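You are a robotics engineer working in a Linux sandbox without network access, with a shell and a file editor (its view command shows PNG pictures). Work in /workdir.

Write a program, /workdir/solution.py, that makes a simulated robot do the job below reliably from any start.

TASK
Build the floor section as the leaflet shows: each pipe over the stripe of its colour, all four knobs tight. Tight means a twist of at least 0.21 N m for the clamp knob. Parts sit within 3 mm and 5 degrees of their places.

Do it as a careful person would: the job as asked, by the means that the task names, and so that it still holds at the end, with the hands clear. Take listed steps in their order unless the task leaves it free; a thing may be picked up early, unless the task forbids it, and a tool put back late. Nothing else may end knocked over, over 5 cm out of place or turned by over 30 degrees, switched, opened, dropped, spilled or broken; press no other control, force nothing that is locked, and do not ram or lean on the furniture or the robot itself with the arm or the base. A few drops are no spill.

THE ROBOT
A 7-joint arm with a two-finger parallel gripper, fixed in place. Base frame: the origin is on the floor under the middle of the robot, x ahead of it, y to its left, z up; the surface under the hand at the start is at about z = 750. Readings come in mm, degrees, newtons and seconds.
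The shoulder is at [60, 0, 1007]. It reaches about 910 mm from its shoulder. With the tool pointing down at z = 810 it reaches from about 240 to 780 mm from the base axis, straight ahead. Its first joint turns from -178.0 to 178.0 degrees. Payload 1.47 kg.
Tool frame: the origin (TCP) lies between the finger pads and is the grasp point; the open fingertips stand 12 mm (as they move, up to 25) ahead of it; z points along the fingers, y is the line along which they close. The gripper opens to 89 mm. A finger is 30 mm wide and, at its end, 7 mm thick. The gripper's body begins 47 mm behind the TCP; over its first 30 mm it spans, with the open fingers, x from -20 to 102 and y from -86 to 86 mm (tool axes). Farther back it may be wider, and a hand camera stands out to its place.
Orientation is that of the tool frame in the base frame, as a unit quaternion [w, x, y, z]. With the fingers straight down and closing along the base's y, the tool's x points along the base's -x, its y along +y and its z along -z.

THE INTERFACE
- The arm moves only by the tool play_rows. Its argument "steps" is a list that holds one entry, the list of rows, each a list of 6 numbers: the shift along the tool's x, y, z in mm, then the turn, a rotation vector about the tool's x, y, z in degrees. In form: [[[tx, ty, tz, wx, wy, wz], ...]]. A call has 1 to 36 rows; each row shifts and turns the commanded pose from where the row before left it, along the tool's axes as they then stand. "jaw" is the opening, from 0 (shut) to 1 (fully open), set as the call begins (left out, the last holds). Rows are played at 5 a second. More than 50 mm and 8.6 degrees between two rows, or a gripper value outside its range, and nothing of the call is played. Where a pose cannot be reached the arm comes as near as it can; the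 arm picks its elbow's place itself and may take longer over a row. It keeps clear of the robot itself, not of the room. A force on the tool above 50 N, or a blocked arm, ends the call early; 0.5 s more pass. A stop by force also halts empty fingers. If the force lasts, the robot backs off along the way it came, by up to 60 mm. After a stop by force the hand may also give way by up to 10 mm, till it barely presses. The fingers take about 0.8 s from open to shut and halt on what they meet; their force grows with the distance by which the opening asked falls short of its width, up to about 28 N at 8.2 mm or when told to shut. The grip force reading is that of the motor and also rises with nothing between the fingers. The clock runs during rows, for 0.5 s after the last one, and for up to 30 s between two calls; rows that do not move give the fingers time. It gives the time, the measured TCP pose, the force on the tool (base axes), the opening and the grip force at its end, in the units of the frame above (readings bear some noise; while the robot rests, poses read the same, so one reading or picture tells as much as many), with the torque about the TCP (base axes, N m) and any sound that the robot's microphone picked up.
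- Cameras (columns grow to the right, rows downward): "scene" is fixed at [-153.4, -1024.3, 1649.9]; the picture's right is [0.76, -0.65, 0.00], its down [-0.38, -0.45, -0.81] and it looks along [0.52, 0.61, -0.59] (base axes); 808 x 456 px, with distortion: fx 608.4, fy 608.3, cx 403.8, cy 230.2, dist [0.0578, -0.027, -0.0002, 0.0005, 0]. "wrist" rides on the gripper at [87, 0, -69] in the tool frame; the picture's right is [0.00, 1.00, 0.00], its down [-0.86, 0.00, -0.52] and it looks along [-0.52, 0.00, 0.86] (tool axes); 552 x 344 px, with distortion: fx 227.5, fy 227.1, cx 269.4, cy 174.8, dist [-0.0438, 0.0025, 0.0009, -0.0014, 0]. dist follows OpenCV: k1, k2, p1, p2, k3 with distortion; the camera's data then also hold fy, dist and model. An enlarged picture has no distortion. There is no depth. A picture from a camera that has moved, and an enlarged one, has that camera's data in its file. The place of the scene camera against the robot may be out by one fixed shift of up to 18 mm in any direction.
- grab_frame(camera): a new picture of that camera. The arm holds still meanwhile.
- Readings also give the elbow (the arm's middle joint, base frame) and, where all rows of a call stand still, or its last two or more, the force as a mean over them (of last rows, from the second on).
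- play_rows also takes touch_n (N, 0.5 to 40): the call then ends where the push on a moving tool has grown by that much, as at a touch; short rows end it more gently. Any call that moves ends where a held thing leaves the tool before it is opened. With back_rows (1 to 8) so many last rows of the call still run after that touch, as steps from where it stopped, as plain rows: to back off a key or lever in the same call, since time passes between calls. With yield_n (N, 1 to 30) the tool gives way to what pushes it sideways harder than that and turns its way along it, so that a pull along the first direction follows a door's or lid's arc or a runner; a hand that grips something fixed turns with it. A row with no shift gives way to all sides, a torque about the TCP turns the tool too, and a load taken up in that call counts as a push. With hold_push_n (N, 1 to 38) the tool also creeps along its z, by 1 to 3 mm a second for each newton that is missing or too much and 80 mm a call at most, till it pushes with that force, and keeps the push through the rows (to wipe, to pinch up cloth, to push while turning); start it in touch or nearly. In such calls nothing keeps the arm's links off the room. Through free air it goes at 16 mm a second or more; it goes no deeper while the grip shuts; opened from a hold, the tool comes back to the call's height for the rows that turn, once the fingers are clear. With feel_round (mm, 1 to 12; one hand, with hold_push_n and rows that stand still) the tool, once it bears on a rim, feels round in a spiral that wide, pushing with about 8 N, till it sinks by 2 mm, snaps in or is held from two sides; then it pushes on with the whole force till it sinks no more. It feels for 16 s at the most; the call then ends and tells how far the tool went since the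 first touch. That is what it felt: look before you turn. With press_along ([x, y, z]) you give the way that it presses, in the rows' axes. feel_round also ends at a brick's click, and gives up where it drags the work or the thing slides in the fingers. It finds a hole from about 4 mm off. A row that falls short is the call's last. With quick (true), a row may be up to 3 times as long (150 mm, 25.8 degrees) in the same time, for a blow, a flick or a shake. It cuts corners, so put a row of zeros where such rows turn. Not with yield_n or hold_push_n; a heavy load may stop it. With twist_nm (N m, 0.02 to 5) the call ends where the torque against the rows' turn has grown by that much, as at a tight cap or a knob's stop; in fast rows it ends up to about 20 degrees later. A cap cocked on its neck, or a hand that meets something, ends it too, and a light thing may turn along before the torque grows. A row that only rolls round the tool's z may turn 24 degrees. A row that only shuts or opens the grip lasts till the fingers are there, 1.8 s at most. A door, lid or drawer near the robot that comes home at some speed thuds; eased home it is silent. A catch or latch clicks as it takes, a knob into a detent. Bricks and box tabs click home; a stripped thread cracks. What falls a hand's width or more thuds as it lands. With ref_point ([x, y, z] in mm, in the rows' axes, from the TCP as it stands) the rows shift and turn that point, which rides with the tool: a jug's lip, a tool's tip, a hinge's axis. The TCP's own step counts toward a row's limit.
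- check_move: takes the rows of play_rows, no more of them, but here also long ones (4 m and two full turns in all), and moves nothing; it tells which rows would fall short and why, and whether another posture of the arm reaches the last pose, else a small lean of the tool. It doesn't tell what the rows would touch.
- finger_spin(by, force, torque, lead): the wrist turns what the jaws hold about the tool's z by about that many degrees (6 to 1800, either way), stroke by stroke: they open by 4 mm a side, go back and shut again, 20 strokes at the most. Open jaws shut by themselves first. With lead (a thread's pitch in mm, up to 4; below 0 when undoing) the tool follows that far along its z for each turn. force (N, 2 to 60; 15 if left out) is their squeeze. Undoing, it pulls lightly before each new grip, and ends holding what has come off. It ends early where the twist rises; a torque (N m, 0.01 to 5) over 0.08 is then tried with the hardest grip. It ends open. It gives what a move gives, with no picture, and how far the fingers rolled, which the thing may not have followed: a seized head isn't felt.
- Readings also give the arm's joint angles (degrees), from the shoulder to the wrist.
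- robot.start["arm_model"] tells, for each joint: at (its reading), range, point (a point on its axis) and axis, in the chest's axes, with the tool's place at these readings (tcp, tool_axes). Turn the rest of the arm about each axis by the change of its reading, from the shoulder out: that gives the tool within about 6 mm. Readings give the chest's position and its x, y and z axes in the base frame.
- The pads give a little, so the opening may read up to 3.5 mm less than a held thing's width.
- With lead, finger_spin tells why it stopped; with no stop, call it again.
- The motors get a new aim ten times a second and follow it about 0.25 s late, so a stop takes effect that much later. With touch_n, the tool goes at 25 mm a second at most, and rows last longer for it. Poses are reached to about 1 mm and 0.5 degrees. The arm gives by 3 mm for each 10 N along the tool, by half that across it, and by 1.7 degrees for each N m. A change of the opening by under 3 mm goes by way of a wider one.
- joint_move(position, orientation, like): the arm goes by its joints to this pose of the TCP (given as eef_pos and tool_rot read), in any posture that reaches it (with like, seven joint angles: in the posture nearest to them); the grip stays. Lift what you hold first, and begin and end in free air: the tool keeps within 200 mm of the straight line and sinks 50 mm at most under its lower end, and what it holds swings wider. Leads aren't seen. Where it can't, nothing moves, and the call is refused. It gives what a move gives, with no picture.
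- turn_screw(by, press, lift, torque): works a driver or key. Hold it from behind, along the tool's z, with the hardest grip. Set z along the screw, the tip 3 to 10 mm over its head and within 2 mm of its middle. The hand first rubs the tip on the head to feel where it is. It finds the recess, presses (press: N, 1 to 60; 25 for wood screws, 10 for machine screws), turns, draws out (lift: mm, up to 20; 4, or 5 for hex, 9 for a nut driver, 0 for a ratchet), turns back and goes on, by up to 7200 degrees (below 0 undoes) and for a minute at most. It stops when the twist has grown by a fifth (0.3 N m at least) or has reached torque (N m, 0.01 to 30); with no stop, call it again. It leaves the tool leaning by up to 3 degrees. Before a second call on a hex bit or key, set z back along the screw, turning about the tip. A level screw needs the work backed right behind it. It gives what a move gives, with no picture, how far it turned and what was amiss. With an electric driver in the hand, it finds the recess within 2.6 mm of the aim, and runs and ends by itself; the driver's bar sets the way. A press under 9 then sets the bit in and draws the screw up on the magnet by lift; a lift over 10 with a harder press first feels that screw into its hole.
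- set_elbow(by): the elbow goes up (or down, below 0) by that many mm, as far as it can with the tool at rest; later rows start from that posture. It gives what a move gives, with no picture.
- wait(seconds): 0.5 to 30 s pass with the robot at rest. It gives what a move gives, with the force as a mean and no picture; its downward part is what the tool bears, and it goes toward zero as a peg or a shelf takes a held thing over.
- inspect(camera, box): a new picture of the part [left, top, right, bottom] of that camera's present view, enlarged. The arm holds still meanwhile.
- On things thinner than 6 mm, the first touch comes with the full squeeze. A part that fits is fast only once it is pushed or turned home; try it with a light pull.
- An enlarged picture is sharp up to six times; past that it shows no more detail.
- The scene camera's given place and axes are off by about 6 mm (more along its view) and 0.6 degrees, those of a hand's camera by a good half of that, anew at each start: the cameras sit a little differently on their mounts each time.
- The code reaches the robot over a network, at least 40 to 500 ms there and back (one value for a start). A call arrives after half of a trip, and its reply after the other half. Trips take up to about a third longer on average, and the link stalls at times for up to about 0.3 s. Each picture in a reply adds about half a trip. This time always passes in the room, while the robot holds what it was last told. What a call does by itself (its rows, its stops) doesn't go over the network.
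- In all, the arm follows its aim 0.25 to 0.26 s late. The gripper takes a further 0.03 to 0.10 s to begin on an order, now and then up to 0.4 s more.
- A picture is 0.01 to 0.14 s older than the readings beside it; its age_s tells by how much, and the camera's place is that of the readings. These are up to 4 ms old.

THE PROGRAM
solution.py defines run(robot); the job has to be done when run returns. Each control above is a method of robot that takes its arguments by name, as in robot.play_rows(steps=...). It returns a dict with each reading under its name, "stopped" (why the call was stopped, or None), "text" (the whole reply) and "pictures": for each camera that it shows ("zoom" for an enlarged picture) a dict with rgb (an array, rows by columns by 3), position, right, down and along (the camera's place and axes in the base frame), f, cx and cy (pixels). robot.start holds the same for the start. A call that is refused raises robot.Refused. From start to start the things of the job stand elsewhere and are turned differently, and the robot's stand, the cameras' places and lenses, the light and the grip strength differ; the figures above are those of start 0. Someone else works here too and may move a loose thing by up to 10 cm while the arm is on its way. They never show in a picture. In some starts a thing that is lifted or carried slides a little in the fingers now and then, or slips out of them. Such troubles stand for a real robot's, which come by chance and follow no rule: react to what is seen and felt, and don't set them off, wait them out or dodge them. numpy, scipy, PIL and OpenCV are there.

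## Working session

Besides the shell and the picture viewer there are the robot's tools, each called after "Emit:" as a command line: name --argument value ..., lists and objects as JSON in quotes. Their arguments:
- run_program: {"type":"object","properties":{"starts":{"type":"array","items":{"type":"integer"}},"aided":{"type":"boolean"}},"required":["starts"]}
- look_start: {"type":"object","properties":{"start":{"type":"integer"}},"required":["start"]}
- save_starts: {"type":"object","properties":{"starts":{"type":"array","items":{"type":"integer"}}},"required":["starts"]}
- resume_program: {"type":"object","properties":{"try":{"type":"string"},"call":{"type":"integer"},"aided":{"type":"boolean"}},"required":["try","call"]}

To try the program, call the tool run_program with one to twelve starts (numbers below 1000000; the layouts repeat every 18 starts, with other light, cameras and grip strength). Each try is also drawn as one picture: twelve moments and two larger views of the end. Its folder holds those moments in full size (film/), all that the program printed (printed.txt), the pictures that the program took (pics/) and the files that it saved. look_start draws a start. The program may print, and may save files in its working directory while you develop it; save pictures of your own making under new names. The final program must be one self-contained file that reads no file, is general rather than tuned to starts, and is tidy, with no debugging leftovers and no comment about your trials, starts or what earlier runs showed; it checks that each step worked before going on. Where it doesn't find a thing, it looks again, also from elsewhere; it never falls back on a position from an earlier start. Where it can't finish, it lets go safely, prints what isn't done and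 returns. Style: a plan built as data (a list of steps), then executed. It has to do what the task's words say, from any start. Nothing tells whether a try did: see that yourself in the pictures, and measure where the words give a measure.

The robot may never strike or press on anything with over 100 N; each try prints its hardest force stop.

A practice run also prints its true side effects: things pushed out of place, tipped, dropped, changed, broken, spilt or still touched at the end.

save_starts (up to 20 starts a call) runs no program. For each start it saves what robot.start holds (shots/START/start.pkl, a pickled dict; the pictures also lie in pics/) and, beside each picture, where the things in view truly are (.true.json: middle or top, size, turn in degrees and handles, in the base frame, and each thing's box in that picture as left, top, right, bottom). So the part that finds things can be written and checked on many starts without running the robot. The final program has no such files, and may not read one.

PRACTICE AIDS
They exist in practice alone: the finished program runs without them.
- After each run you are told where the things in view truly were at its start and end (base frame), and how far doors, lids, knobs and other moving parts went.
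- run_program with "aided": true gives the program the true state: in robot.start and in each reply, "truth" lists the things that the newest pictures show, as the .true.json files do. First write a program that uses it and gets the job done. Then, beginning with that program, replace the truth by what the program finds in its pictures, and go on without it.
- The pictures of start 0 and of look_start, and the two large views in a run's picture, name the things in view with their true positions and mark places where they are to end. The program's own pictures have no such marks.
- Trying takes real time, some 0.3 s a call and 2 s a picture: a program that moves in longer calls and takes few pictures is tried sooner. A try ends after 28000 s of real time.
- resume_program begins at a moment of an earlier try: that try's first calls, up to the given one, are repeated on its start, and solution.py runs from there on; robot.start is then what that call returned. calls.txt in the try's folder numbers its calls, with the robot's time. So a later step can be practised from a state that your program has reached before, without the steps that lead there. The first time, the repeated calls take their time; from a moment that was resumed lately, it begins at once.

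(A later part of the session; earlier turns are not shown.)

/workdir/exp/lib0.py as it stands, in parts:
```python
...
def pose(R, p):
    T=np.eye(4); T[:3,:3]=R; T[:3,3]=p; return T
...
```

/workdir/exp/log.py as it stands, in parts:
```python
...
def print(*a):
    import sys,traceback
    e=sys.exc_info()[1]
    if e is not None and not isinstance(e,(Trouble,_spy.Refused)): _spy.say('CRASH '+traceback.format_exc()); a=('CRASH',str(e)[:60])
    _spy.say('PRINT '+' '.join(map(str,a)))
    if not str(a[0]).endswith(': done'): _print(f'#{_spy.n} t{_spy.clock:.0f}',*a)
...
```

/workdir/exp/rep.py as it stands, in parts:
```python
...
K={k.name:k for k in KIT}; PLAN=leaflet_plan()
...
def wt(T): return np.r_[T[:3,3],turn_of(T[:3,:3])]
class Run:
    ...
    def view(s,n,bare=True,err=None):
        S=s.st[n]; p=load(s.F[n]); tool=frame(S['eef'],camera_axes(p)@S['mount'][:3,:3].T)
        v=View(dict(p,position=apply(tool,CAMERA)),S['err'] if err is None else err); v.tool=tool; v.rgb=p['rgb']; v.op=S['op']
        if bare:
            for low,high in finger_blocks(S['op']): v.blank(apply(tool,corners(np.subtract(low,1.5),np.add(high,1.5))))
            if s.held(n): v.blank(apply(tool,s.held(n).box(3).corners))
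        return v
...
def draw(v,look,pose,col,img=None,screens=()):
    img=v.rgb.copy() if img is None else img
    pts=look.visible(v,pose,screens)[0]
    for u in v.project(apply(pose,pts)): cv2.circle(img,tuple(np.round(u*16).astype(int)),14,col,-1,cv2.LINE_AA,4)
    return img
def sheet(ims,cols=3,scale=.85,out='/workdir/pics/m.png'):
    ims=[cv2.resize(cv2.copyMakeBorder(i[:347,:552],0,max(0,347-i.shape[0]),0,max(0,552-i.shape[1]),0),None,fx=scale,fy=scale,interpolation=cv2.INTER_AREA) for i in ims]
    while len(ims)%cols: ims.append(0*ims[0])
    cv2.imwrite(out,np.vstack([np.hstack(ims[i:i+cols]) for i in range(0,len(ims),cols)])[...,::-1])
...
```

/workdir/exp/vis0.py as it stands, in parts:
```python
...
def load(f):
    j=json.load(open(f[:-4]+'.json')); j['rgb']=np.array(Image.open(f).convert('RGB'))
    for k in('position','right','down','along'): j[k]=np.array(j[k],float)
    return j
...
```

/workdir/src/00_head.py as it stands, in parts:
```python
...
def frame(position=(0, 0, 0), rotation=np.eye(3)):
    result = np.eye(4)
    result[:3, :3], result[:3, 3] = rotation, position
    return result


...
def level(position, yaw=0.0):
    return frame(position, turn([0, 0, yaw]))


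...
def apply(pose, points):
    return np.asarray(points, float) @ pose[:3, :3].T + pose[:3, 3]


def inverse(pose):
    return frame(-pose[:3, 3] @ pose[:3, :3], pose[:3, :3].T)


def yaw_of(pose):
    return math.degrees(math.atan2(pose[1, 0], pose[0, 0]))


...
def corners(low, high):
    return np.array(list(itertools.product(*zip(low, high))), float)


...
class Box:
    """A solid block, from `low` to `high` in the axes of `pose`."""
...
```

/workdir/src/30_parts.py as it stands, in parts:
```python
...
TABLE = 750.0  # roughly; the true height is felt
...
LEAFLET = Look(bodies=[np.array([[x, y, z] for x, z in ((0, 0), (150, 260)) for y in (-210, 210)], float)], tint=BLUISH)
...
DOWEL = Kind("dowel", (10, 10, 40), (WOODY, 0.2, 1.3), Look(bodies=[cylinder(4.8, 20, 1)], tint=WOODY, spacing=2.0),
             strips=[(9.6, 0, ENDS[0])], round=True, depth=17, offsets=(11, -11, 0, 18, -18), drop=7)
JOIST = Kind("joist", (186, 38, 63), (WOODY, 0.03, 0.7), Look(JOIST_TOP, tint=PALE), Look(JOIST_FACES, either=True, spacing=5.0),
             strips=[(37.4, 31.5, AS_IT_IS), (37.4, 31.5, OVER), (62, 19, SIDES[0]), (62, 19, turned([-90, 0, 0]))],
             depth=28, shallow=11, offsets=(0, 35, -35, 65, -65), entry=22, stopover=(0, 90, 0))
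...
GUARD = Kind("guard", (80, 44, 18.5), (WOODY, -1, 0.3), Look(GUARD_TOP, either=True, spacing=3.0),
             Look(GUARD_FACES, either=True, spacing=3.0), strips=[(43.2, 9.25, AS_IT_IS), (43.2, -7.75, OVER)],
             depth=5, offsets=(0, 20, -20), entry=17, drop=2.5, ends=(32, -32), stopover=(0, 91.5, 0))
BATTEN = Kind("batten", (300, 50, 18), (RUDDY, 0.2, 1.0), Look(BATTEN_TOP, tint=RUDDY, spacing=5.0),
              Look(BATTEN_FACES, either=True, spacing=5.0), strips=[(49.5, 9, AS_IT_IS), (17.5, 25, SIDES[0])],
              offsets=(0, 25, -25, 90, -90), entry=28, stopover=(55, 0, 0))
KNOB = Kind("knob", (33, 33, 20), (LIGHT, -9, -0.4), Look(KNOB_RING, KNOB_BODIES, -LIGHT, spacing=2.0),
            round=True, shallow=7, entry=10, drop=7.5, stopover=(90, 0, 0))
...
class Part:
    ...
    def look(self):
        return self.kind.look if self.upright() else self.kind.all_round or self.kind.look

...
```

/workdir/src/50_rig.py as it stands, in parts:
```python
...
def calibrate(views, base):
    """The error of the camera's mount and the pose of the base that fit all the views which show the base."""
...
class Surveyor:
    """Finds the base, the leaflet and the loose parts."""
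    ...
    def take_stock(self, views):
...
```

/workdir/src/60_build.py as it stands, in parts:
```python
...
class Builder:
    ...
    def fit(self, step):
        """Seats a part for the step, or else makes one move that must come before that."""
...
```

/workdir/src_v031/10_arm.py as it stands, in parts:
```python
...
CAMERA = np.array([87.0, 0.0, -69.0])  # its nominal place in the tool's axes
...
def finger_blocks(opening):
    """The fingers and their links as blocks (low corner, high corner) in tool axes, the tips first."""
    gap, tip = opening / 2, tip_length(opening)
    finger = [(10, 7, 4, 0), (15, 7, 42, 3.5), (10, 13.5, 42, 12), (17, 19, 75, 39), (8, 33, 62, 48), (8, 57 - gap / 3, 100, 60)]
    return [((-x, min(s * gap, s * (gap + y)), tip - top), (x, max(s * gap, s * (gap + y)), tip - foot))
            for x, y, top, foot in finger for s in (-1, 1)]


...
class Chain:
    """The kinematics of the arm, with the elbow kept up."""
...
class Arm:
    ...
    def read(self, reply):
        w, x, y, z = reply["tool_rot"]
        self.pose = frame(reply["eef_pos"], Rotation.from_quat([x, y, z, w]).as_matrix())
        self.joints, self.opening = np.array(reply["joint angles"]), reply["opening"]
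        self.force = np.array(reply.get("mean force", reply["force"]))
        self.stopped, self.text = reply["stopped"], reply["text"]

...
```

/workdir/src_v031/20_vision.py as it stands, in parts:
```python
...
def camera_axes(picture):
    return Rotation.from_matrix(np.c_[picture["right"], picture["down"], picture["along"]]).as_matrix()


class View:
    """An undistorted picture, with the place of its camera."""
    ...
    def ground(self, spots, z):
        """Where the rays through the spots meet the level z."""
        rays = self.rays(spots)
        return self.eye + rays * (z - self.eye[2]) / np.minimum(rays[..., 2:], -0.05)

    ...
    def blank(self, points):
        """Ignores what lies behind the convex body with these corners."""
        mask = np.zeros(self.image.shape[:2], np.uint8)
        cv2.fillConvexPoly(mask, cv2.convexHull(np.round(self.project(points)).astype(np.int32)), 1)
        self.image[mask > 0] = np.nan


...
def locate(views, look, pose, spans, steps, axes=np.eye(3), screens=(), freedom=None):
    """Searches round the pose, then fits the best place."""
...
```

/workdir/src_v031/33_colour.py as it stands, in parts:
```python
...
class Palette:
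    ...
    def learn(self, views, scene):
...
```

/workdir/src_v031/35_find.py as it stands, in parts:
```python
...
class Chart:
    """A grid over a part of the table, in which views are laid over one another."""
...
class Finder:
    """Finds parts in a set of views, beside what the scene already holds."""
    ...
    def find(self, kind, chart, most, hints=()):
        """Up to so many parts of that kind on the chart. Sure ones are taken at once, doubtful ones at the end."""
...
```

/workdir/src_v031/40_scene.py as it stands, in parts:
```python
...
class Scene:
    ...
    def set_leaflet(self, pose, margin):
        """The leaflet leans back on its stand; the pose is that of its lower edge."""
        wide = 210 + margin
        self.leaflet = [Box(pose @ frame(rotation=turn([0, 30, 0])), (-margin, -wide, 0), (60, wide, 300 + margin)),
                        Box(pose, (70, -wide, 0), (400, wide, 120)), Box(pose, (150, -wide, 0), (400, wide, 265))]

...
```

```bash
cd /workdir && sh exp/keep.sh 032; cat exp/rv.py; echo ----; cat exp/fr2.py | head -60; echo ----; cat src/30_parts.py; ls data/032_start108 | wc -l
```

```text
# replays a review: RUN call [n views]
exec(open('/workdir/exp/rep.py').read().split("if __name__")[0])
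import time
def desc(p): return f'{p.kind.name} {p.pose[:3,3]} y{yaw_of(p.pose):.0f} t{math.degrees(math.acos(np.clip(p.pose[2,2],-1,1))):.0f} '+(f'{p.fit.support:.2f} n{p.fit.count}' if hasattr(p,'fit') else '')
def setup(name,n):
    R=Run(name); m=re.search(rf'^#{n} t\d+ review (\d+) views at \[(.*?)\] r(\d+)',R.log,re.M)
    ns=[k for k in sorted(R.st) if k<=n][-(int(m[1]) if m else 5):]; sc=R.scene(ns[-1]); views=[R.view(k) for k in ns]
    c,r=(vec(m[2]),float(m[3])) if m else (np.mean([v.ground(v.centre,765)[:2] for v in views],axis=0),170)
    return R,sc,views,Chart(views,c-r,c+r,sc.leaflet)
def paint(views,sc,before=()):
    ims=[]
    for v in views:
        im=v.rgb.copy()
        for p in sc.loose: draw(v,p.look(),p.pose,(0,255,255) if p in before else (0,255,0),im)
        ims.append(im)
    return ims
if __name__=='__main__':
    ims=[]
    for n in sys.argv[2:]:
        R,sc,views,chart=setup(sys.argv[1],int(n)); before=list(sc.loose); print('missing',[k.name for k in KIT if sc.missing(k)]); t=time.time()
        sc.review(views,chart); print(f'{time.time()-t:.0f}s gone',[desc(p) for p in before if p not in sc.loose],'new',[desc(p) for p in sc.loose if p not in before],'missing',[k.name for k in KIT if sc.missing(k)])
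        ims+=paint(views,sc,before)[:6]; ims+=[0*ims[0]]*(-len(ims)%3)
    sheet(ims,3,.95)
----
exec(open('/workdir/exp/fr.py').read().split("if __name__=='__main__':\n    ims=[]\n    for a in sys.argv[1:]:\n        f=a.split(':'); R,sc,pl=planner(f[0].replace('_','_start'),int(f[1])); c=")[0])
def why(pl,pose,opening,boxes,names):
    tips,rest=(apply(pose,p) for p in hand_points(opening))
    if tips[:,2].min()<pl.scene.floor-.5 or rest[:,2].min()<pl.scene.floor+6: return 'floor'
    for back,rise in ((0,0),(20,0),(20,25),(20,70)):
        sh=way_out(pose)*back+UP*rise
        for b,n in zip(boxes,names):
            if clearance(tips+sh,[b]).min()<.5: return 'tips '+n
            if clearance(rest+sh,[b]).min()<3.5: return 'body '+n
    j=pl.chain.solve(pose)
    if j is None: return 'reach'
    if not pl.arm_is_clear(j): return 'arm'
    if pl.chain.solve(pl.raised(pose),j) is None: return 'raised'
    return 'OK'
for a in sys.argv[1:]:
    f=a.split(':'); R,sc,pl=planner(f[0].replace('_','_start'),int(f[1])); c=vec(f[3]); print(a)
    part=min(sc.of_kind(K[f[2].replace('_',' ')]),key=lambda p:length(p.pose[:2,3]-c))
    todo=[part]+pl.blockers(part)
    for p in todo:
        th=sc.things(p); names=[str(getattr(m,'name',m)) for m,_ in th]
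        print(' ',p.kind.name,wt(p.pose),'cover',pl.cover(p) and pl.cover(p).kind.name,collections.Counter(why(pl,g.on(p.pose),g.opening,[b for _,b in th],names) for g in grips(p,sc)).most_common())
        print('    spots',len(sc.free_spots(p,pl.chain,AS_IT_IS,45)),len(sc.free_spots(p,pl.chain,AS_IT_IS,100)),'way',bool(pl.way_round(p)))
----


# ----------------------------------------------------------------------------- the kit

TABLE = 750.0  # roughly; the true height is felt
BASE_THICKNESS = 26.0
STUD_HEIGHT = 91.0
JOIST_ROWS = (-125.0, 0.0, 125.0)
HOLES = [(x, y) for x in JOIST_ROWS for y in (60.0, -60.0)]
BATTEN_ROWS = (68.0, -68.0)
STUDS = [(x, y) for y in BATTEN_ROWS for x in (-60.0, 60.0)]
STRIPE_ROWS = (-18.0, 18.0)  # red, blue


def cylinder(radius, half, chamfer=0.0):
    return np.vstack([ring(r, s * z) for r, z in ((radius, half - chamfer), (radius - chamfer, half)) for s in (-1, 1)])


def knob_rim(z, inset=0.0):
    angle = np.radians(np.add.outer(np.arange(0, 360, 60), [-14, -7, 0, 7, 14]).ravel())
    radius = np.tile([15.9, 16.75, 17.0, 16.75, 15.9], 6) - inset
    return np.c_[radius * np.cos(angle), radius * np.sin(angle), 0 * angle + z]


def turned(*vectors):
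    """The pose after these turns, each about the axes that the one before has left."""
    return frame(rotation=functools.reduce(np.matmul, map(turn, vectors), np.eye(3)))


def faces(lines, *poses):
    return [line.placed(pose) for pose in poses for line in lines]


def slab(x, y, z, *tints):
    return Line(rectangle(-x, x, -y, y, z), *tints)


def bores(radius, z, middles):
    return [Line(ring(radius, z, middle, 16)[::-1]) for middle in middles]


def stripes(*tints):
    return [Line(rectangle(-100, 100, y - 6, y + 6, 0), tint, tint) for y, tint in zip(STRIPE_ROWS, tints)]


AS_IT_IS, OVER = turned(), turned([180, 0, 0])
SIDES = turned([90, 0, 0]), turned([0, 0, 180], [90, 0, 0])
ENDS = turned([0, 90, 0]), turned([0, -90, 0])
RESTS = AS_IT_IS, OVER, *SIDES, *ENDS

STRIPES = Look(stripes(RUDDY, BLUISH), spacing=3.0)
BASE = Look(stripes(-GREEN, -GREEN) + [slab(150, 95, 0, PALE)] + bores(6.2, 0, HOLES))
STUD_TOPS = [Line(ring(3, STUD_HEIGHT, middle, 12), ANY, ANY) for middle in STUDS]
HOLE = Look([Line(ring(6.2, -2, count=32)[::-1])])  # in the axes of a seated dowel
LEAFLET = Look(bodies=[np.array([[x, y, z] for x, z in ((0, 0), (150, 260)) for y in (-210, 210)], float)], tint=BLUISH)

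JOIST_TOP = [Line(rectangle(a, b, -18.7, 18.7, 31.5), PALE, PALE) for a, b in ((-92.4, -26.6), (-9.4, 9.4), (26.6, 92.4))]
JOIST_SIDE = Line(np.array([[x, y, 19] for x, y in [
    (-92.5, -31), (92.5, -31), (92.5, 31), (26.6, 31), (26.6, 14.5), (9.4, 14.5), (9.4, 31),
    (-9.4, 31), (-9.4, 14.5), (-26.6, 14.5), (-26.6, 31), (-92.5, 31), (-92.5, -31)]]))
JOIST_FACES = (JOIST_TOP + faces([JOIST_SIDE], *SIDES) + faces([slab(31, 18.7, 93)], *ENDS)
               + faces([slab(92.4, 18.7, 31.5)] + bores(6.2, 31.5, [(-60, 0), (60, 0)]), OVER))
GUARD_TOP = [slab(39.8, 21.6, 9.25, ANY, ANY)]
GUARD_LEGS = [Line(rectangle(x, x + 12, y, y + 1.5, 9.25)) for x in (-40, 28) for y in (-21.6, 20.1)]
GUARD_BODIES = [corners((-40, -22, 7.25), (40, 22, 9.25))] + [corners((x, y, -9.25), (x + 12, y + 2, 7.25))
                                                              for x in (-40, 28) for y in (-22, 20)]
GUARD_END = Line(np.array([[x, y, 40] for x, y in [(-9.25, -21.6), (9.25, -21.6), (9.25, -20.1), (-7.75, -20.1), (-7.75, 20.1),
                                                   (9.25, 20.1), (9.25, 21.6), (-9.25, 21.6), (-9.25, -21.6)]]))
GUARD_FACES = (GUARD_TOP + faces([slab(39.8, 21.6, -7.75)] + GUARD_LEGS, OVER)
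               + faces([GUARD_END], ENDS[0], turned([0, 0, 180]) @ ENDS[0]))
BATTEN_TOP = [slab(149.7, 24.75, 9, RUDDY)] + bores(5.5, 9, [(-60, 0), (60, 0)])
BATTEN_FACES = faces(BATTEN_TOP, AS_IT_IS, OVER) + faces([slab(149.7, 8.75, 25)], *SIDES)
KNOB_BODIES = [np.vstack([knob_rim(9.6, 1.5), knob_rim(8.1), knob_rim(-1.2), knob_rim(-2.6, 1.5)]), cylinder(10, 4) - 6 * UP]
KNOB_RING = [Line(ring(6.2, 10, count=20), PALE, PALE), Line(ring(4.05, 10, count=12)[::-1], PALE, PALE)]


@dataclass(eq=False)
class Kind:
    """A kind of part. Its axes: z up as it stands in the section, x along its greatest width."""
    name: str
    size: tuple
    shade: tuple            # (tint, least, most): its colour against the table's
    look: Look              # as it stands upright
    all_round: Look = None  # as it lies any way, if that is another
    strips: tuple = ()      # its long faces: (width, their height over its middle, its turn when they face up)
    round: bool = False     # about its z
    depth: float = 12.0     # how far the fingertips reach down its sides
    shallow: float = 0.0    # a lesser depth that will do where there is no room for that
    offsets: tuple = (0,)   # where along it the fingers may take hold, the best first
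    entry: float = 18.0     # how far above its seat it first meets the section
    drop: float = 0.0       # how far above its seat it may be let go
    rolls: tuple = (0,)     # how far the hand may roll about its x to take it
    ends: tuple = ()        # the offsets that serve when it has fallen over, if those are others
    stopover: tuple = ()    # the turn from upright in which it is set down if one move can't right it

    def box(self, pose, margin=0.0):
        half = np.divide(self.size, 2) + margin
        return (Rod if self in PIPES else Box)(pose, -half, half)

    def points(self):
        """Points on its outside."""
        return np.vstack(self.bodies if self.round else [shell(body.min(axis=0), body.max(axis=0), 8) for body in self.bodies])

    def bodies(self):
        """The convex pieces that it is made of, the main one first."""
        half = np.divide(self.size, 2)
        return GUARD_BODIES if self is GUARD else self.look.bodies or [corners(-half, half)]

    def skin(self):
        """Points spread evenly over its faces, and their normals, each as long as half the area that it stands for."""
        hulls, random, count = [ConvexHull(body) for body in self.bodies], np.random.default_rng(0), 120
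        triangles = np.concatenate([hull.points[hull.simplices] for hull in hulls])
        areas = np.linalg.norm(np.cross(triangles[:, 1] - triangles[:, 0], triangles[:, 2] - triangles[:, 0]), axis=1) / 2
        chosen = random.choice(len(areas), 30 * count, p=areas / areas.sum())
        points = (random.dirichlet([1, 1, 1], len(chosen))[..., None] * triangles[chosen]).sum(axis=1)
        normals = np.concatenate([hull.equations[:, :3] for hull in hulls])[chosen]
        order = np.lexsort([points[:, np.argmax(self.size)], np.abs(normals).argmax(axis=1)])[15::30]
        return points[order], normals[order] * areas.sum() / count / 2

    def twins(self, pose):
        """The pose, and those in which the part has much the same outline."""
        flip = frame([0, 0, np.ptp(self.bodies[0][:, 2]) + 2 * self.bodies[0][:, 2].min()]) @ OVER
        spins = [AS_IT_IS, turned([0, 0, 30])] if self is KNOB else [AS_IT_IS]
        return [pose @ side @ spin for side in ([AS_IT_IS, flip] if self in (JOIST, GUARD, KNOB) else [AS_IT_IS]) for spin in spins]

    def plain(self, pose):
        """Of the poses that are all one for this kind, the one that is nearest to upright."""
        if self in (DOWEL, BATTEN) and pose[2, 2] < 0:
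            pose = pose @ OVER
        if self in PIPES:
            return pose @ turned([math.degrees(math.atan2(-pose[2, 1], pose[2, 2])), 0, 0])
        if self is DOWEL or (self is KNOB and abs(pose[2, 2]) < 0.95):
            spin, step = math.degrees(math.atan2(pose[2, 1], pose[2, 0])), 60 if self is KNOB else 1e-6
            return pose @ turned([0, 0, spin - wrap(spin - 90, step) - 90])
        return pose

    def turns(self):
        """The turns after which it sits in the same way."""
        yaws = range(0, 360, 15 if self.round else 180)
        return [turned([0, 0, yaw], [flip, 0, 0]) for flip in ((0, 180) if self in (DOWEL, BATTEN) else (0,)) for yaw in yaws]


DOWEL = Kind("dowel", (10, 10, 40), (WOODY, 0.2, 1.3), Look(bodies=[cylinder(4.8, 20, 1)], tint=WOODY, spacing=2.0),
             strips=[(9.6, 0, ENDS[0])], round=True, depth=17, offsets=(11, -11, 0, 18, -18), drop=7)
JOIST = Kind("joist", (186, 38, 63), (WOODY, 0.03, 0.7), Look(JOIST_TOP, tint=PALE), Look(JOIST_FACES, either=True, spacing=5.0),
             strips=[(37.4, 31.5, AS_IT_IS), (37.4, 31.5, OVER), (62, 19, SIDES[0]), (62, 19, turned([-90, 0, 0]))],
             depth=28, shallow=11, offsets=(0, 35, -35, 65, -65), entry=22, stopover=(0, 90, 0))
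RED_PIPE, BLUE_PIPE = PIPES = [
    Kind(name, (320, 16, 16), (tint, 0.6, 9), Look(bodies=[cylinder(8, 160)[:, ::-1]], tint=tint, spacing=3.0),
         strips=[(16, 0, AS_IT_IS)], offsets=(74, -74, 48, -48, 140, -140), entry=17, rolls=(0, 12, -12, 24, -24))
    for name, tint in (("red pipe", RUDDY), ("blue pipe", BLUISH))]
GUARD = Kind("guard", (80, 44, 18.5), (WOODY, -1, 0.3), Look(GUARD_TOP, either=True, spacing=3.0),
             Look(GUARD_FACES, either=True, spacing=3.0), strips=[(43.2, 9.25, AS_IT_IS), (43.2, -7.75, OVER)],
             depth=5, offsets=(0, 20, -20), entry=17, drop=2.5, ends=(32, -32), stopover=(0, 91.5, 0))
BATTEN = Kind("batten", (300, 50, 18), (RUDDY, 0.2, 1.0), Look(BATTEN_TOP, tint=RUDDY, spacing=5.0),
              Look(BATTEN_FACES, either=True, spacing=5.0), strips=[(49.5, 9, AS_IT_IS), (17.5, 25, SIDES[0])],
              offsets=(0, 25, -25, 90, -90), entry=28, stopover=(55, 0, 0))
KNOB = Kind("knob", (33, 33, 20), (LIGHT, -9, -0.4), Look(KNOB_RING, KNOB_BODIES, -LIGHT, spacing=2.0),
            round=True, shallow=7, entry=10, drop=7.5, stopover=(90, 0, 0))
KIT = {RED_PIPE: 1, BLUE_PIPE: 1, JOIST: 3, BATTEN: 2, GUARD: 3, KNOB: 4, DOWEL: 6}

# The dowel holder and the pipe rest: their blocks, measured from the middle of their tops, and their other lines.
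FIXTURES = [([((-92, -18, -20), (92, 18, 0))], bores(5.8, 0, [(x, 0) for x in range(-75, 76, 30)])),
            ([((-102, -6, -16), (102, 6, -11))] + [((x - 8, low, -16), (x + 8, high, 0)) for x in (-110, 110)
                                                   for low, high in ((-40, -33), (-13.5, 13.5), (33, 40))], [])]


@dataclass(eq=False)
class Part:
    kind: Kind
    pose: np.ndarray
    sure: bool = True  # whether it was seen clearly

    def box(self, margin=0.0):
        return self.kind.box(self.pose, margin)

    def upright(self):
        return self.pose[2, 2] > 0.995

    def look(self):
        return self.kind.look if self.upright() else self.kind.all_round or self.kind.look

    def lies_under(self, box):
        half, rising = np.multiply(self.kind.size, 0.38), np.abs(self.pose[2, :3]).argmax()
        low, high = -half, half.copy()
        low[rising] = high[rising] = self.kind.size[rising] / 2 * np.sign(self.pose[2, rising])
        top = apply(self.pose, shell(low, high, 8))
        return min(box.distance(top + UP * rise).min() for rise in range(0, 60, 10)) < -1.5


@dataclass(eq=False)
class Step:
    """Does one thing with the part that belongs in a seat, a pose in the axes of the base's top face."""
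    action: str
    name: str
    kind: Kind = None
    seat: np.ndarray = None


def leaflet_plan():
    """A survey, the steps of the leaflet in its order, and the checks."""
    stages = [(DOWEL, [level([x, y, 2]) for x, y in HOLES]),
              (JOIST, [level([x, 0, 31.5], 90) for x in JOIST_ROWS]),
              (RED_PIPE, [level([0, STRIPE_ROWS[0], 54])]),
              (BLUE_PIPE, [level([0, STRIPE_ROWS[1], 54])]),
              (GUARD, [level([x, 0, 56], 90) for x in JOIST_ROWS]),
              (BATTEN, [level([0, y, 72]) for y in BATTEN_ROWS]),
              (KNOB, [level([x, y, 91]) for x, y in STUDS])]
    steps = [Step("survey", "the table")]
    for kind, seats in stages:
        steps += [Step("fit", f"{kind.name} {number}", kind, seat) for number, seat in enumerate(seats, 1)]
        steps += [Step("inspect", "pipes and guards")] * (kind is GUARD)
    steps += [Step("tighten", step.name, step.kind, step.seat) for step in steps if step.kind is KNOB]
    return steps + [Step("inspect", "the section")]
2002
```

```bash
cd /workdir && cat > exp/near.py <<'E'
import sys,json,glob,numpy as np,cv2,os
d=sys.argv[1]; P=np.array(eval(sys.argv[2]),float); lo,hi=int(sys.argv[3]),int(sys.argv[4]); R=float(sys.argv[5]) if len(sys.argv)>5 else 90
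out=[]
for f in sorted(glob.glob(f'/workdir/data/{d}/*_zoom.json'),key=lambda f:int(os.path.basename(f).split('_')[0])):
    n=int(os.path.basename(f).split('_')[0])
    if not lo<=n<=hi: continue
    j=json.load(open(f)); v=P-j['position']; z=v@j['along']
    if z<50: continue
    u,w=v@j['right']/z*j['f']+j['cx'],v@j['down']/z*j['f']+j['cy']
    im=cv2.imread(f[:-4]+'png'); h,W=im.shape[:2]
    if not(40<u<W-40 and 40<w<h-40): continue
    r=int(R/z*j['f']); c=cv2.getRectSubPix(im,(2*r,2*r),(u,w)); c=cv2.resize(c,(420,420),interpolation=cv2.INTER_CUBIC)
    cv2.putText(c,f'{n} z{z:.0f}',(4,18),0,.6,(0,255,255),2); out.append((z,n,c))
print(len(out),[(n,round(z)) for z,n,_ in out][:60])
out=sorted(out,key=lambda o:o[0])[:9] if len(sys.argv)<=6 else out[:9]
ims=[o[2] for o in out]; ims+=[0*ims[0]]*(-len(ims)%3)
cv2.imwrite('/workdir/pics/m.png',np.vstack([np.hstack(ims[i:i+3]) for i in range(0,len(ims),3)]))
E
python3 exp/near.py 032_start108 "(619,-89,817)" 300 560; sed -n 295,420p runs/032_start108/calls.txt | awk '{printf "%s:%s:%s ",$1,$2,substr($4,1,4)}'; cat exp/rep.py
```

```text
49 [(304, 218), (305, 218), (317, 209), (318, 209), (330, 398), (331, 398), (333, 335), (340, 209), (341, 209), (352, 396), (353, 396), (366, 264), (368, 246), (370, 268), (372, 301), (374, 307), (377, 207), (379, 211), (381, 211), (383, 212), (385, 207), (387, 314), (390, 319), (392, 317), (394, 319), (396, 314), (406, 174), (420, 197), (447, 173), (459, 198), (465, 223), (470, 214), (472, 273), (474, 255), (476, 227), (478, 206), (480, 232), (501, 277), (503, 271), (523, 207), (526, 211), (528, 211), (530, 213), (532, 206), (548, 198), (550, 181), (552, 168), (554, 210), (560, 199)]
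295:526.1:play 296:530.1:play 297:531.5:play 298:533.7:play 299:535.9:play 300:536.2:insp 301:536.7:insp 302:538.3:play 303:540.1:play 304:541.1:play 305:542.1:play 306:543.1:play 307:545.9:play 308:547.5:play 309:549.5:play 310:551.9:play 311:552.2:insp 312:552.7:insp 313:557.3:play 314:557.6:insp 315:559.5:play 316:560.5:play 317:564.5:play 318:566.5:play 319:568.5:play 320:571.5:play 321:572.9:play 322:574.0:join 323:578.7:play 324:579.0:insp 325:582.7:play 326:583.0:insp 327:586.4:play 328:586.7:insp 329:590.1:play 330:590.4:insp 331:594.1:play 332:594.4:insp 333:612.5:play 334:612.8:insp 335:616.6:play 336:616.9:insp 337:620.3:play 338:620.6:insp 339:624.0:play 340:624.2:insp 341:628.0:play 342:628.3:insp 343:642.9:play 344:643.2:insp 345:646.9:play 346:647.2:insp 347:650.6:play 348:650.9:insp 349:654.3:play 350:654.5:insp 351:658.3:play 352:658.6:insp 353:678.3:play 354:678.6:insp 355:680.5:play 356:681.5:play 357:685.5:play 358:687.4:play 359:689.4:play 360:694.1:play 361:694.4:insp 362:694.9:insp 363:696.3:play 364:698.1:play 365:699.2:play 366:700.2:play 367:701.2:play 368:703.8:play 369:705.0:play 370:706.2:play 371:708.2:play 372:709.7:join 373:711.5:play 374:711.8:insp 375:712.2:insp 376:718.0:play 377:718.3:insp 378:720.5:play 379:720.8:insp 380:722.5:play 381:723.7:play 382:728.1:play 383:730.0:play 384:732.0:play 385:734.6:play 386:735.8:play 387:739.1:play 388:740.3:play 389:742.4:play 390:744.4:join 391:749.1:play 392:749.4:insp 393:751.3:join 394:753.1:play 395:754.3:play 396:758.3:play 397:760.2:play 398:762.3:play 399:766.1:play 400:766.4:insp 401:767.0:insp 402:768.4:play 403:770.1:play 404:771.2:play 405:772.1:play 406:773.2:play 407:775.8:play 408:777.0:play 409:778.8:play 410:780.6:play 411:780.9:insp 412:781.3:insp 413:787.0:play 414:787.3:insp 415:791.0:play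 416:791.3:insp 417:794.7:play 418:795.0:insp 419:798.3:play 420:798.6:insp import sys,glob,pickle,json,re,types
sys.path.insert(0,'/workdir/exp')
from vis0 import load
exec(''.join(open(f).read() for f in sorted(glob.glob(__import__("os").environ.get("SRC","/workdir/src")+"/*.py"))))
np.set_printoptions(suppress=True,linewidth=200,precision=1)
K={k.name:k for k in KIT}; PLAN=leaflet_plan()
def vec(s): return np.array([float(x) for x in re.findall(r'-?\d+\.?\d*(?:e-?\d+)?',s)])
def tw(v): return frame(v[:3],turn(v[3:]))
def wt(T): return np.r_[T[:3,3],turn_of(T[:3,:3])]
class Run:
    def __init__(s,name):
        s.dir='/workdir/runs/'+name; s.st=pickle.load(open(s.dir+'/state.pkl','rb'))
        s.F=dict(zip(sorted(s.st),sorted(glob.glob(s.dir+'/pics/*zoom.png') or glob.glob('/workdir/data/'+name+'/*zoom.png'),key=lambda f:int(f.split('/')[-1].split('_')[0])))); s.log=open(s.dir+'/log.txt').read()
    def calls(s,what): return [(int(n),r) for n,r in re.findall(r'^#(\d+) t\d+ '+what+' (.*)',s.log,re.M)]
    def held(s,n):
        h=s.st[n]['held']; return Part(K[h[0][0]],h[0][1]) if h else None
    def view(s,n,bare=True,err=None):
        S=s.st[n]; p=load(s.F[n]); tool=frame(S['eef'],camera_axes(p)@S['mount'][:3,:3].T)
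        v=View(dict(p,position=apply(tool,CAMERA)),S['err'] if err is None else err); v.tool=tool; v.rgb=p['rgb']; v.op=S['op']
        if bare:
            for low,high in finger_blocks(S['op']): v.blank(apply(tool,corners(np.subtract(low,1.5),np.add(high,1.5))))
            if s.held(n): v.blank(apply(tool,s.held(n).box(3).corners))
        return v
    def scene(s,n):
        S=s.st[n]; sc=Scene(np.array([60.,0,1007])); sc.base,sc.floor,sc.table_colour=S['base'],S['floor'],S['colour']
        sc.leaflet=[Box(p,-h,h) for p,h in S['leaflet']]
        sc.loose=[Part(K[k],p) for k,p in S['loose'] if k in K]; sc.built={st:Part(K[k],p) for k,p in S['built'] for st in [min((x for x in PLAN if x.kind is K[k] and x.action=='fit'),key=lambda x:apart(x.seat,p))]}
        sc.fixtures=[Box(p,-h,h) for p,h in S.get('fixtures',[])]; sc.missed=S.get('missed',[]); sc.taken=[Box(p,-h,h) for p,h in S.get('taken',[])]
        first=next((s.st[k] for k in sorted(s.st) if s.st[k]['loose']),None)
        if first: sc.table_outline=ConvexHull(np.vstack([K[k].box(p).corners[:,:2] for k,p in first['loose'] if k in K])).equations
        if S.get('outline') is not None: sc.table_outline=S['outline']
        return sc
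    def truth(s,n,name=''): return [t for t in s.st[n]['truth'] or [] if name in t['name']]
def draw(v,look,pose,col,img=None,screens=()):
    img=v.rgb.copy() if img is None else img
    pts=look.visible(v,pose,screens)[0]
    for u in v.project(apply(pose,pts)): cv2.circle(img,tuple(np.round(u*16).astype(int)),14,col,-1,cv2.LINE_AA,4)
    return img
def sheet(ims,cols=3,scale=.85,out='/workdir/pics/m.png'):
    ims=[cv2.resize(cv2.copyMakeBorder(i[:347,:552],0,max(0,347-i.shape[0]),0,max(0,552-i.shape[1]),0),None,fx=scale,fy=scale,interpolation=cv2.INTER_AREA) for i in ims]
    while len(ims)%cols: ims.append(0*ims[0])
    cv2.imwrite(out,np.vstack([np.hstack(ims[i:i+cols]) for i in range(0,len(ims),cols)])[...,::-1])
if __name__=='__main__':
    R=Run(sys.argv[1]); ims=[]
    for n in sys.argv[4:]:
        im=R.view(int(n)).rgb.copy(); cv2.putText(im,n,(4,18),0,.6,(255,0,0),2); ims.append(im)
    sheet(ims,int(sys.argv[2]),float(sys.argv[3]))
```

View /workdir/pics/m.png

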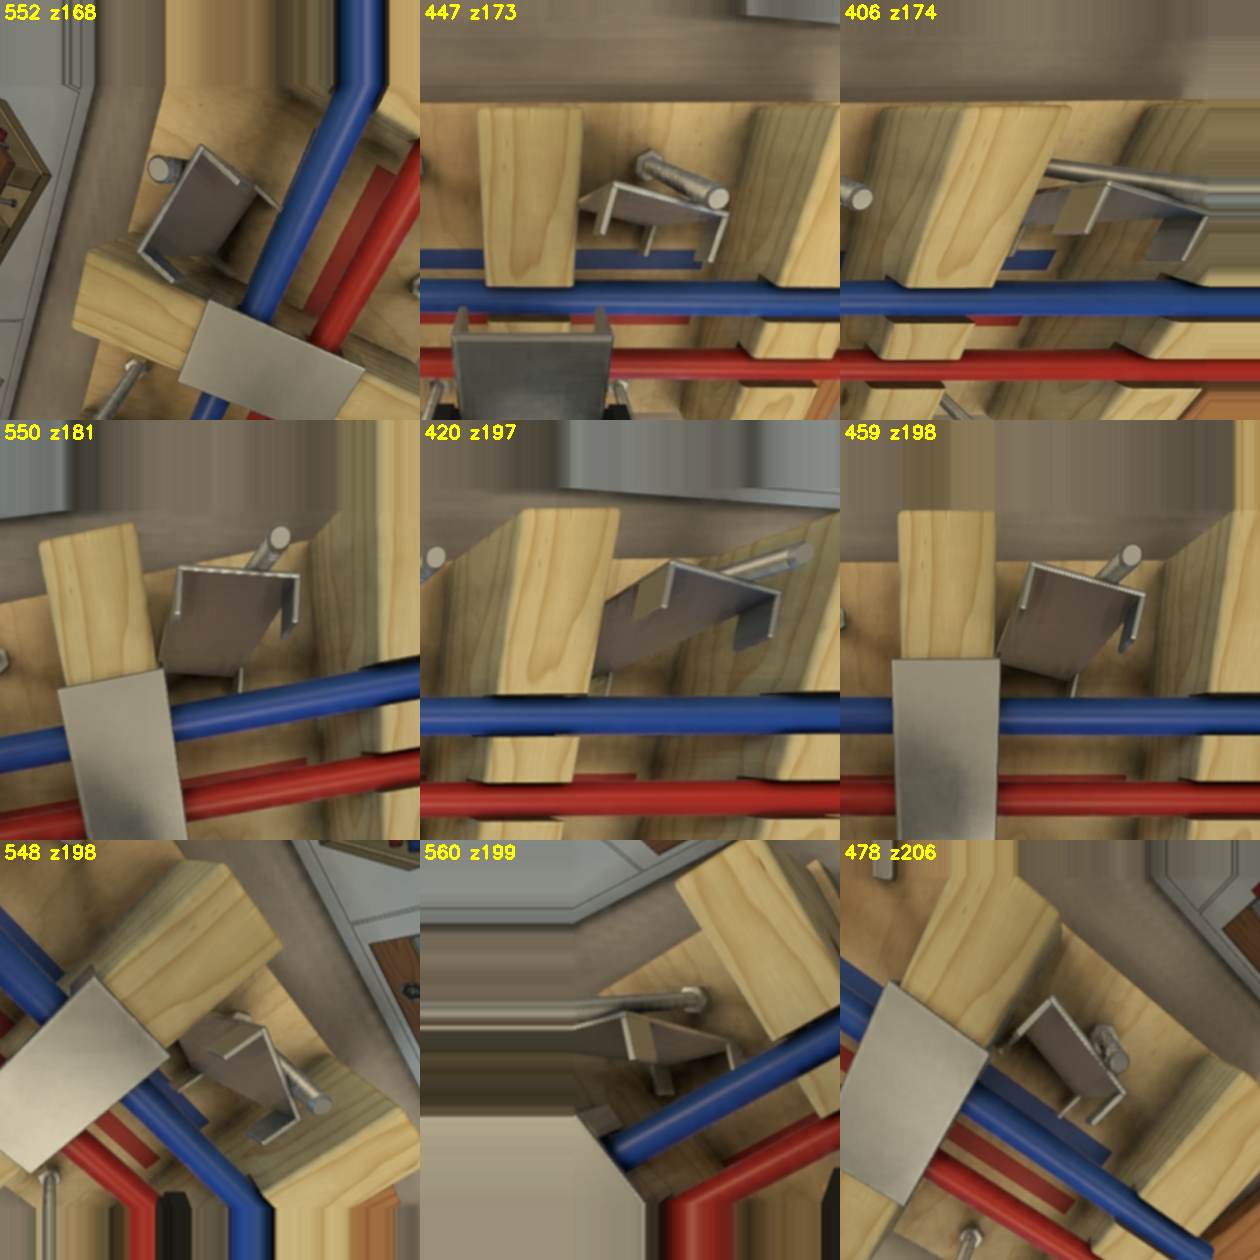

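```bash
cd /workdir && ls runs/032_start108/pics | sort -n | head -8; cat runs/032_start108/pics/000_wrist.json 2>/dev/null; cat exp/vis0.py | head -20; grep -n "def camera_axes" -A4 src/20_vision.py; grep -n "class View" -A45 src/20_vision.py | head -80; ls data/032_start108/*png | xargs -n1 basename | sort -n | head -40 | tr '\n' ' '; nproc
```

```text
000_scene.json
000_scene.png
000_wrist.json
000_wrist.png
005_zoom.json
005_zoom.png
008_zoom.json
008_zoom.png
{"position": [346.8, -158.6, 1122.4], "right": [0.001, 1.0, -0.0008], "down": [0.8557, -0.0005, 0.5175], "along": [0.5175, -0.0013, -0.8557], "f": 227.5, "cx": 269.4, "cy": 174.8, "fy": 227.1, "dist": [-0.0438, 0.0025, 0.0009, -0.0014, 0], "model": "radial", "age_s": 0.045}import json,glob,numpy as np,cv2,pickle,math
from PIL import Image
from scipy.spatial.transform import Rotation as Rot
from scipy.optimize import least_squares
from scipy.ndimage import map_coordinates
def load(f):
    j=json.load(open(f[:-4]+'.json')); j['rgb']=np.array(Image.open(f).convert('RGB'))
    for k in('position','right','down','along'): j[k]=np.array(j[k],float)
    return j
def cam(p,d=np.zeros(6)):
    R=Rot.from_matrix(np.c_[p['right'],p['down'],p['along']]).as_matrix()
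    return R@Rot.from_rotvec(np.radians(d[3:6])).as_matrix(), p['position']+R@d[:3]
def proj(p,X,d=np.zeros(6)):
    R,c=cam(p,d); Y=(np.asarray(X)-c)@R
    return Y[...,:2]/Y[...,2:]*p['f']+[p['cx'],p['cy']]
def back(p,uv,z,d=np.zeros(6)):
    R,c=cam(p,d); uv=np.asarray(uv,float)
    v=np.concatenate([(uv-[p['cx'],p['cy']])/p['f'],np.ones(uv.shape[:-1]+(1,))],-1)@R.T
    return c+v*((z-c[2])/v[...,2:])
def ortho(p,c,yaw,w,h,z,res,d=np.zeros(6)):
24:def camera_axes(picture):
25-    return Rotation.from_matrix(np.c_[picture["right"], picture["down"], picture["along"]]).as_matrix()
26-
27-
28-class View:
28:class View:
29-    """An undistorted picture, with the place of its camera."""
30-
31-    def __init__(self, picture, mount_error):
32-        self.given = frame(picture["position"], camera_axes(picture))
33-        self.focal, self.centre = picture["f"], np.array([picture["cx"], picture["cy"]])
34-        self.image = cv2.GaussianBlur((picture["rgb"].astype(np.float32) + 12) ** GAMMA, (0, 0), 0.6)
35-        self.correct(mount_error)
36-
37-    def correct(self, mount_error):
38-        self.camera = self.given @ frame(mount_error[:3], turn(mount_error[3:]))
39-        self.eye = self.camera[:3, 3]
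40-
41-    def project(self, points):
42-        seen = (points - self.eye) @ self.camera[:3, :3]
43-        return seen[..., :2] / np.maximum(seen[..., 2:], 1.0) * self.focal + self.centre
44-
45-    def rays(self, spots):
46-        flat = (np.asarray(spots, float) - self.centre) / self.focal
47-        return unit(np.concatenate([flat, np.ones_like(flat[..., :1])], axis=-1) @ self.camera[:3, :3].T)
48-
49-    def ground(self, spots, z):
50-        """Where the rays through the spots meet the level z."""
51-        rays = self.rays(spots)
52-        return self.eye + rays * (z - self.eye[2]) / np.minimum(rays[..., 2:], -0.05)
53-
54-    def tinted(self, tint):
55-        return np.log(self.image) @ (tint / GAMMA).astype(np.float32)
56-
57-    @functools.cached_property
58-    def segments(self):
59-        """The two ends of each straight edge."""
60-        detector, found = cv2.createLineSegmentDetector(quant=1.2), [np.zeros((0, 2, 2))]
61-        for tint in (LIGHT, WOODY):
62-            image = self.tinted(tint)
63-            ends = detector.detect(np.nan_to_num((image - np.nanmedian(image)) * 100 + 150).clip(0, 255).astype(np.uint8))[0]
64-            found += [] if ends is None else [ends.reshape(-1, 2, 2)]
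65-        ends = np.concatenate(found)
66-        return ends[np.linalg.norm(ends[:, 1] - ends[:, 0], axis=1) > 13]
67-
68-    def scale(self, point):
69-        """Pixels for each mm at that point."""
70-        return self.focal / max((point - self.eye) @ self.camera[:3, 2], 1.0)
71-
72-    def colour(self, points):
73-        """The log colour at the points."""
005_zoom.png 008_zoom.png 011_zoom.png 015_zoom.png 018_zoom.png 027_zoom.png 030_zoom.png 033_zoom.png 035_zoom.png 039_zoom.png 041_zoom.png 044_zoom.png 046_zoom.png 048_zoom.png 051_zoom.png 053_zoom.png 056_zoom.png 058_zoom.png 062_zoom.png 065_zoom.png 068_zoom.png 070_zoom.png 072_zoom.png 076_zoom.png 085_zoom.png 086_zoom.png 089_zoom.png 100_zoom.png 101_zoom.png 104_zoom.png 112_zoom.png 113_zoom.png 115_zoom.png 127_zoom.png 128_zoom.png 130_zoom.png 138_zoom.png 139_zoom.png 141_zoom.png 154_zoom.png 2
```

```bash
cd /workdir && cat > exp/h108.py <<'E'
exec(open('/workdir/exp/rep.py').read().split("if __name__")[0])
import os,time
D='/workdir/data/032_start108/'
NS=sorted(int(os.path.basename(f).split('_')[0]) for f in glob.glob(D+'*zoom.png'))
w0=load('/workdir/runs/032_start108/pics/000_wrist.png'); MOUNT=np.diag([-1.,1,-1])@camera_axes(w0)
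def V(n,err,op=51):
    p=load(D+f'{n:03d}_zoom.png'); R=camera_axes(p)@MOUNT.T; tool=frame(p['position']-R@CAMERA,R)
    v=View(p,err); v.tool=tool; v.rgb=p['rgb']
    for low,high in finger_blocks(op): v.blank(apply(tool,corners(np.subtract(low,1.5),np.add(high,1.5))))
    return v
start=pickle.load(open(sorted(glob.glob('/workdir/shots/0/start.pkl'))[0],'rb')); chain=Chain(start)
def desc(p): return f'{p.kind.name} {p.pose[:3,3]} base {apply(inverse(sc.base),p.pose[:3,3])} x{p.pose[:3,0].round(2).tolist()} z{p.pose[:3,2].round(2).tolist()} sure {p.sure}'
if os.path.exists('/workdir/data/h108.pkl'):
    err,base,colour,outline,leaf,fixt,loose=pickle.load(open('/workdir/data/h108.pkl','rb'))
else:
    views=[V(n,np.zeros(6),89 if n<20 else 0) for n in NS if n<80]
    err,base=calibrate(views,level([568,-48,776],-85)); print(err,wt(base))
    sc=Scene(chain.shoulder); sc.base=base; sc.floor=750.
    guess=level([base[0,3]+150,base[1,3],TABLE]); fit=locate([views[1]],LEAFLET,guess,[70,110,0,0,0,16],[6,6,1,1,1,2],freedom=[30,30,8,0,3,10]); leaf=level([*fit.pose[:2,3],TABLE],yaw_of(fit.pose)); print('leaf',wt(leaf),fit.support)
    sc.set_leaflet(leaf,6)
    S=Surveyor.__new__(Surveyor); S.scene=sc; S.confirm=lambda:None; S.take_stock(views)
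    for p in sc.loose: print(desc(p))
    colour,outline,fixt,loose=sc.table_colour,sc.table_outline,[(b.pose,b.half) for b in sc.fixtures],[(p.kind.name,p.pose) for p in sc.loose]
    pickle.dump((err,base,colour,outline,leaf,fixt,loose),open('/workdir/data/h108.pkl','wb'))
def scene(guards=2,learn=True):
    sc=Scene(chain.shoulder); sc.base=base; sc.floor=750.; sc.table_colour=colour; sc.set_leaflet(leaf,6); sc.fixtures=[Box(p,-h,h) for p,h in fixt]
    sc.loose=[Part(K[k],p) for k,p in loose]
    if learn: sc.learn([V(n,err,89 if n<20 else 0) for n in NS if n<80])
    sc.table_outline=outline
    sc.loose=[p for p in sc.loose if p.kind in (BATTEN,KNOB)]
    for st in PLAN:
        if st.action=='fit' and (st.kind in (DOWEL,JOIST,*PIPES) or (st.kind is GUARD and int(st.name[-1])<=guards)): sc.built[st]=Part(st.kind,st.seat)
    return sc
if __name__=='__main__':
    sc=scene(); ims=[]
    for first in map(int,sys.argv[1:]):
        ns=[n for n in NS if n>=first][:5]; views=[V(n,err) for n in ns]; c=np.mean([v.ground(v.centre,790)[:2] for v in views],axis=0); t=time.time()
        f=Finder(views,sc); found=f.find(GUARD,Chart(views,c-170,c+170,sc.leaflet),1)
        print(ns,c,f'{time.time()-t:.0f}s',[desc(p) for p in found])
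        for v in views[:3]:
            im=v.rgb.copy()
            for p in found: draw(v,p.look(),p.pose,(0,255,0),im)
            ims.append(im)
        pickle.dump([p.pose for p in found],open(f'/workdir/data/g{first}.pkl','wb'))
    sheet(ims,3,.8)
E
ls shots | head -3; time OMP_NUM_THREADS=1 python3 exp/h108.py 470 523 548
```

```text
0
1
10
[-0.7 -2.4 -8.6  0.2 -0.4 -0.1] [567.3 -47.7 776.    0.    0.  -85.2]
leaf [704.6 -34.  750.    0.    0.    0.5] 1.0
red pipe [348.8 -44.9 766.5] base [ -21.1 -217.4   -9.5] x[-0.0, 1.0, 0.0] z[0.0, -0.0, 1.0] sure True
blue pipe [394.8 -44.8 766.8] base [ -17.3 -171.6   -9.2] x[-0.0, -1.0, 0.0] z[0.0, 0.0, 1.0] sure True
joist [642.2 257.1 781.5] base [-297.5  100.2    5.5] x[-0.98, 0.21, 0.0] z[-0.0, -0.0, 1.0] sure True
joist [541.2 166.5 781.5] base [-215.6   -8.     5.5] x[1.0, 0.08, 0.0] z[-0.0, 0.0, 1.0] sure True
joist [614.4 341.2 781.5] base [-383.6   79.5    5.5] x[-1.0, 0.04, -0.0] z[-0.0, 0.0, 1.0] sure True
batten [ 517.9 -344.3  759. ] base [291.4 -74.1 -17. ] x[1.0, 0.02, 0.0] z[-0.0, -0.0, 1.0] sure True
batten [ 515.7 -256.7  759. ] base [204.  -68.9 -17. ] x[-1.0, 0.07, 0.0] z[-0.0, -0.0, 1.0] sure True
guard [ 467.1 -507.2  759.3] base [ 449.5 -138.3  -16.7] x[-0.1, 0.99, 0.0] z[-0.0, -0.0, 1.0] sure True
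guard [ 485.1 -413.3  759.3] base [ 357.4 -112.5  -16.7] x[-1.0, 0.08, -0.0] z[-0.0, 0.0, 1.0] sure True
guard [ 645.8 -545.4  759.3] base [502.5  36.6 -16.7] x[0.84, 0.54, -0.0] z[-0.0, 0.0, 1.0] sure True
knob [419.5 264.8 760. ] base [-323.8 -121.   -16. ] x[1.0, 0.0, -0.0] z[0.0, -0.0, 1.0] sure True
knob [463.3 342.7 760. ] base [-397.8  -70.9  -16. ] x[1.0, -0.07, -0.0] z[0.0, -0.0, 1.0] sure True
knob [596.3 425.  760. ] base [-468.6   68.5  -16. ] x[0.77, 0.63, 0.0] z[-0.0, -0.0, 1.0] sure True
knob [310.2 154.3 760. ] base [-222.8 -239.2  -16. ] x[1.0, 0.03, 0.0] z[-0.0, 0.0, 1.0] sure True
dowel [490.7 446.7 770. ] base [-499.   -34.8   -6. ] x[0.63, -0.78, -0.0] z[0.0, 0.0, 1.0] sure True
dowel [473.3 249.8 770. ] base [-304.3  -68.7   -6. ] x[-0.92, -0.39, 0.0] z[0.0, -0.0, 1.0] sure True
dowel [441.3 423.2 770. ] base [-479.8  -86.    -6. ] x[0.91, -0.42, -0.0] z[-0.0, -0.0, 1.0] sure True
dowel [759.  331.6 770. ] base [-361.9  222.9   -6. ] x[0.67, -0.75, -0.0] z[-0.0, -0.0, 1.0] sure True
dowel [418.5 186.9 770. ] base [-246.3 -128.6   -6. ] x[0.61, 0.8, 0.0] z[-0.0, 0.0, 1.0] sure True
dowel [554.4 413.  770. ] base [-460.2   25.8   -6. ] x[-0.97, -0.24, -0.0] z[0.0, -0.0, 1.0] sure True
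[470, 472, 474, 476, 478] [567.4 -82. ] 11s []
[523, 526, 528, 530, 532] [622.7 -90.5] 11s []
[548, 550, 552, 554, 556] [566.8 -71.9] 10s []
real	1m28.815s
user	1m28.490s
sys	0m0.704s
```

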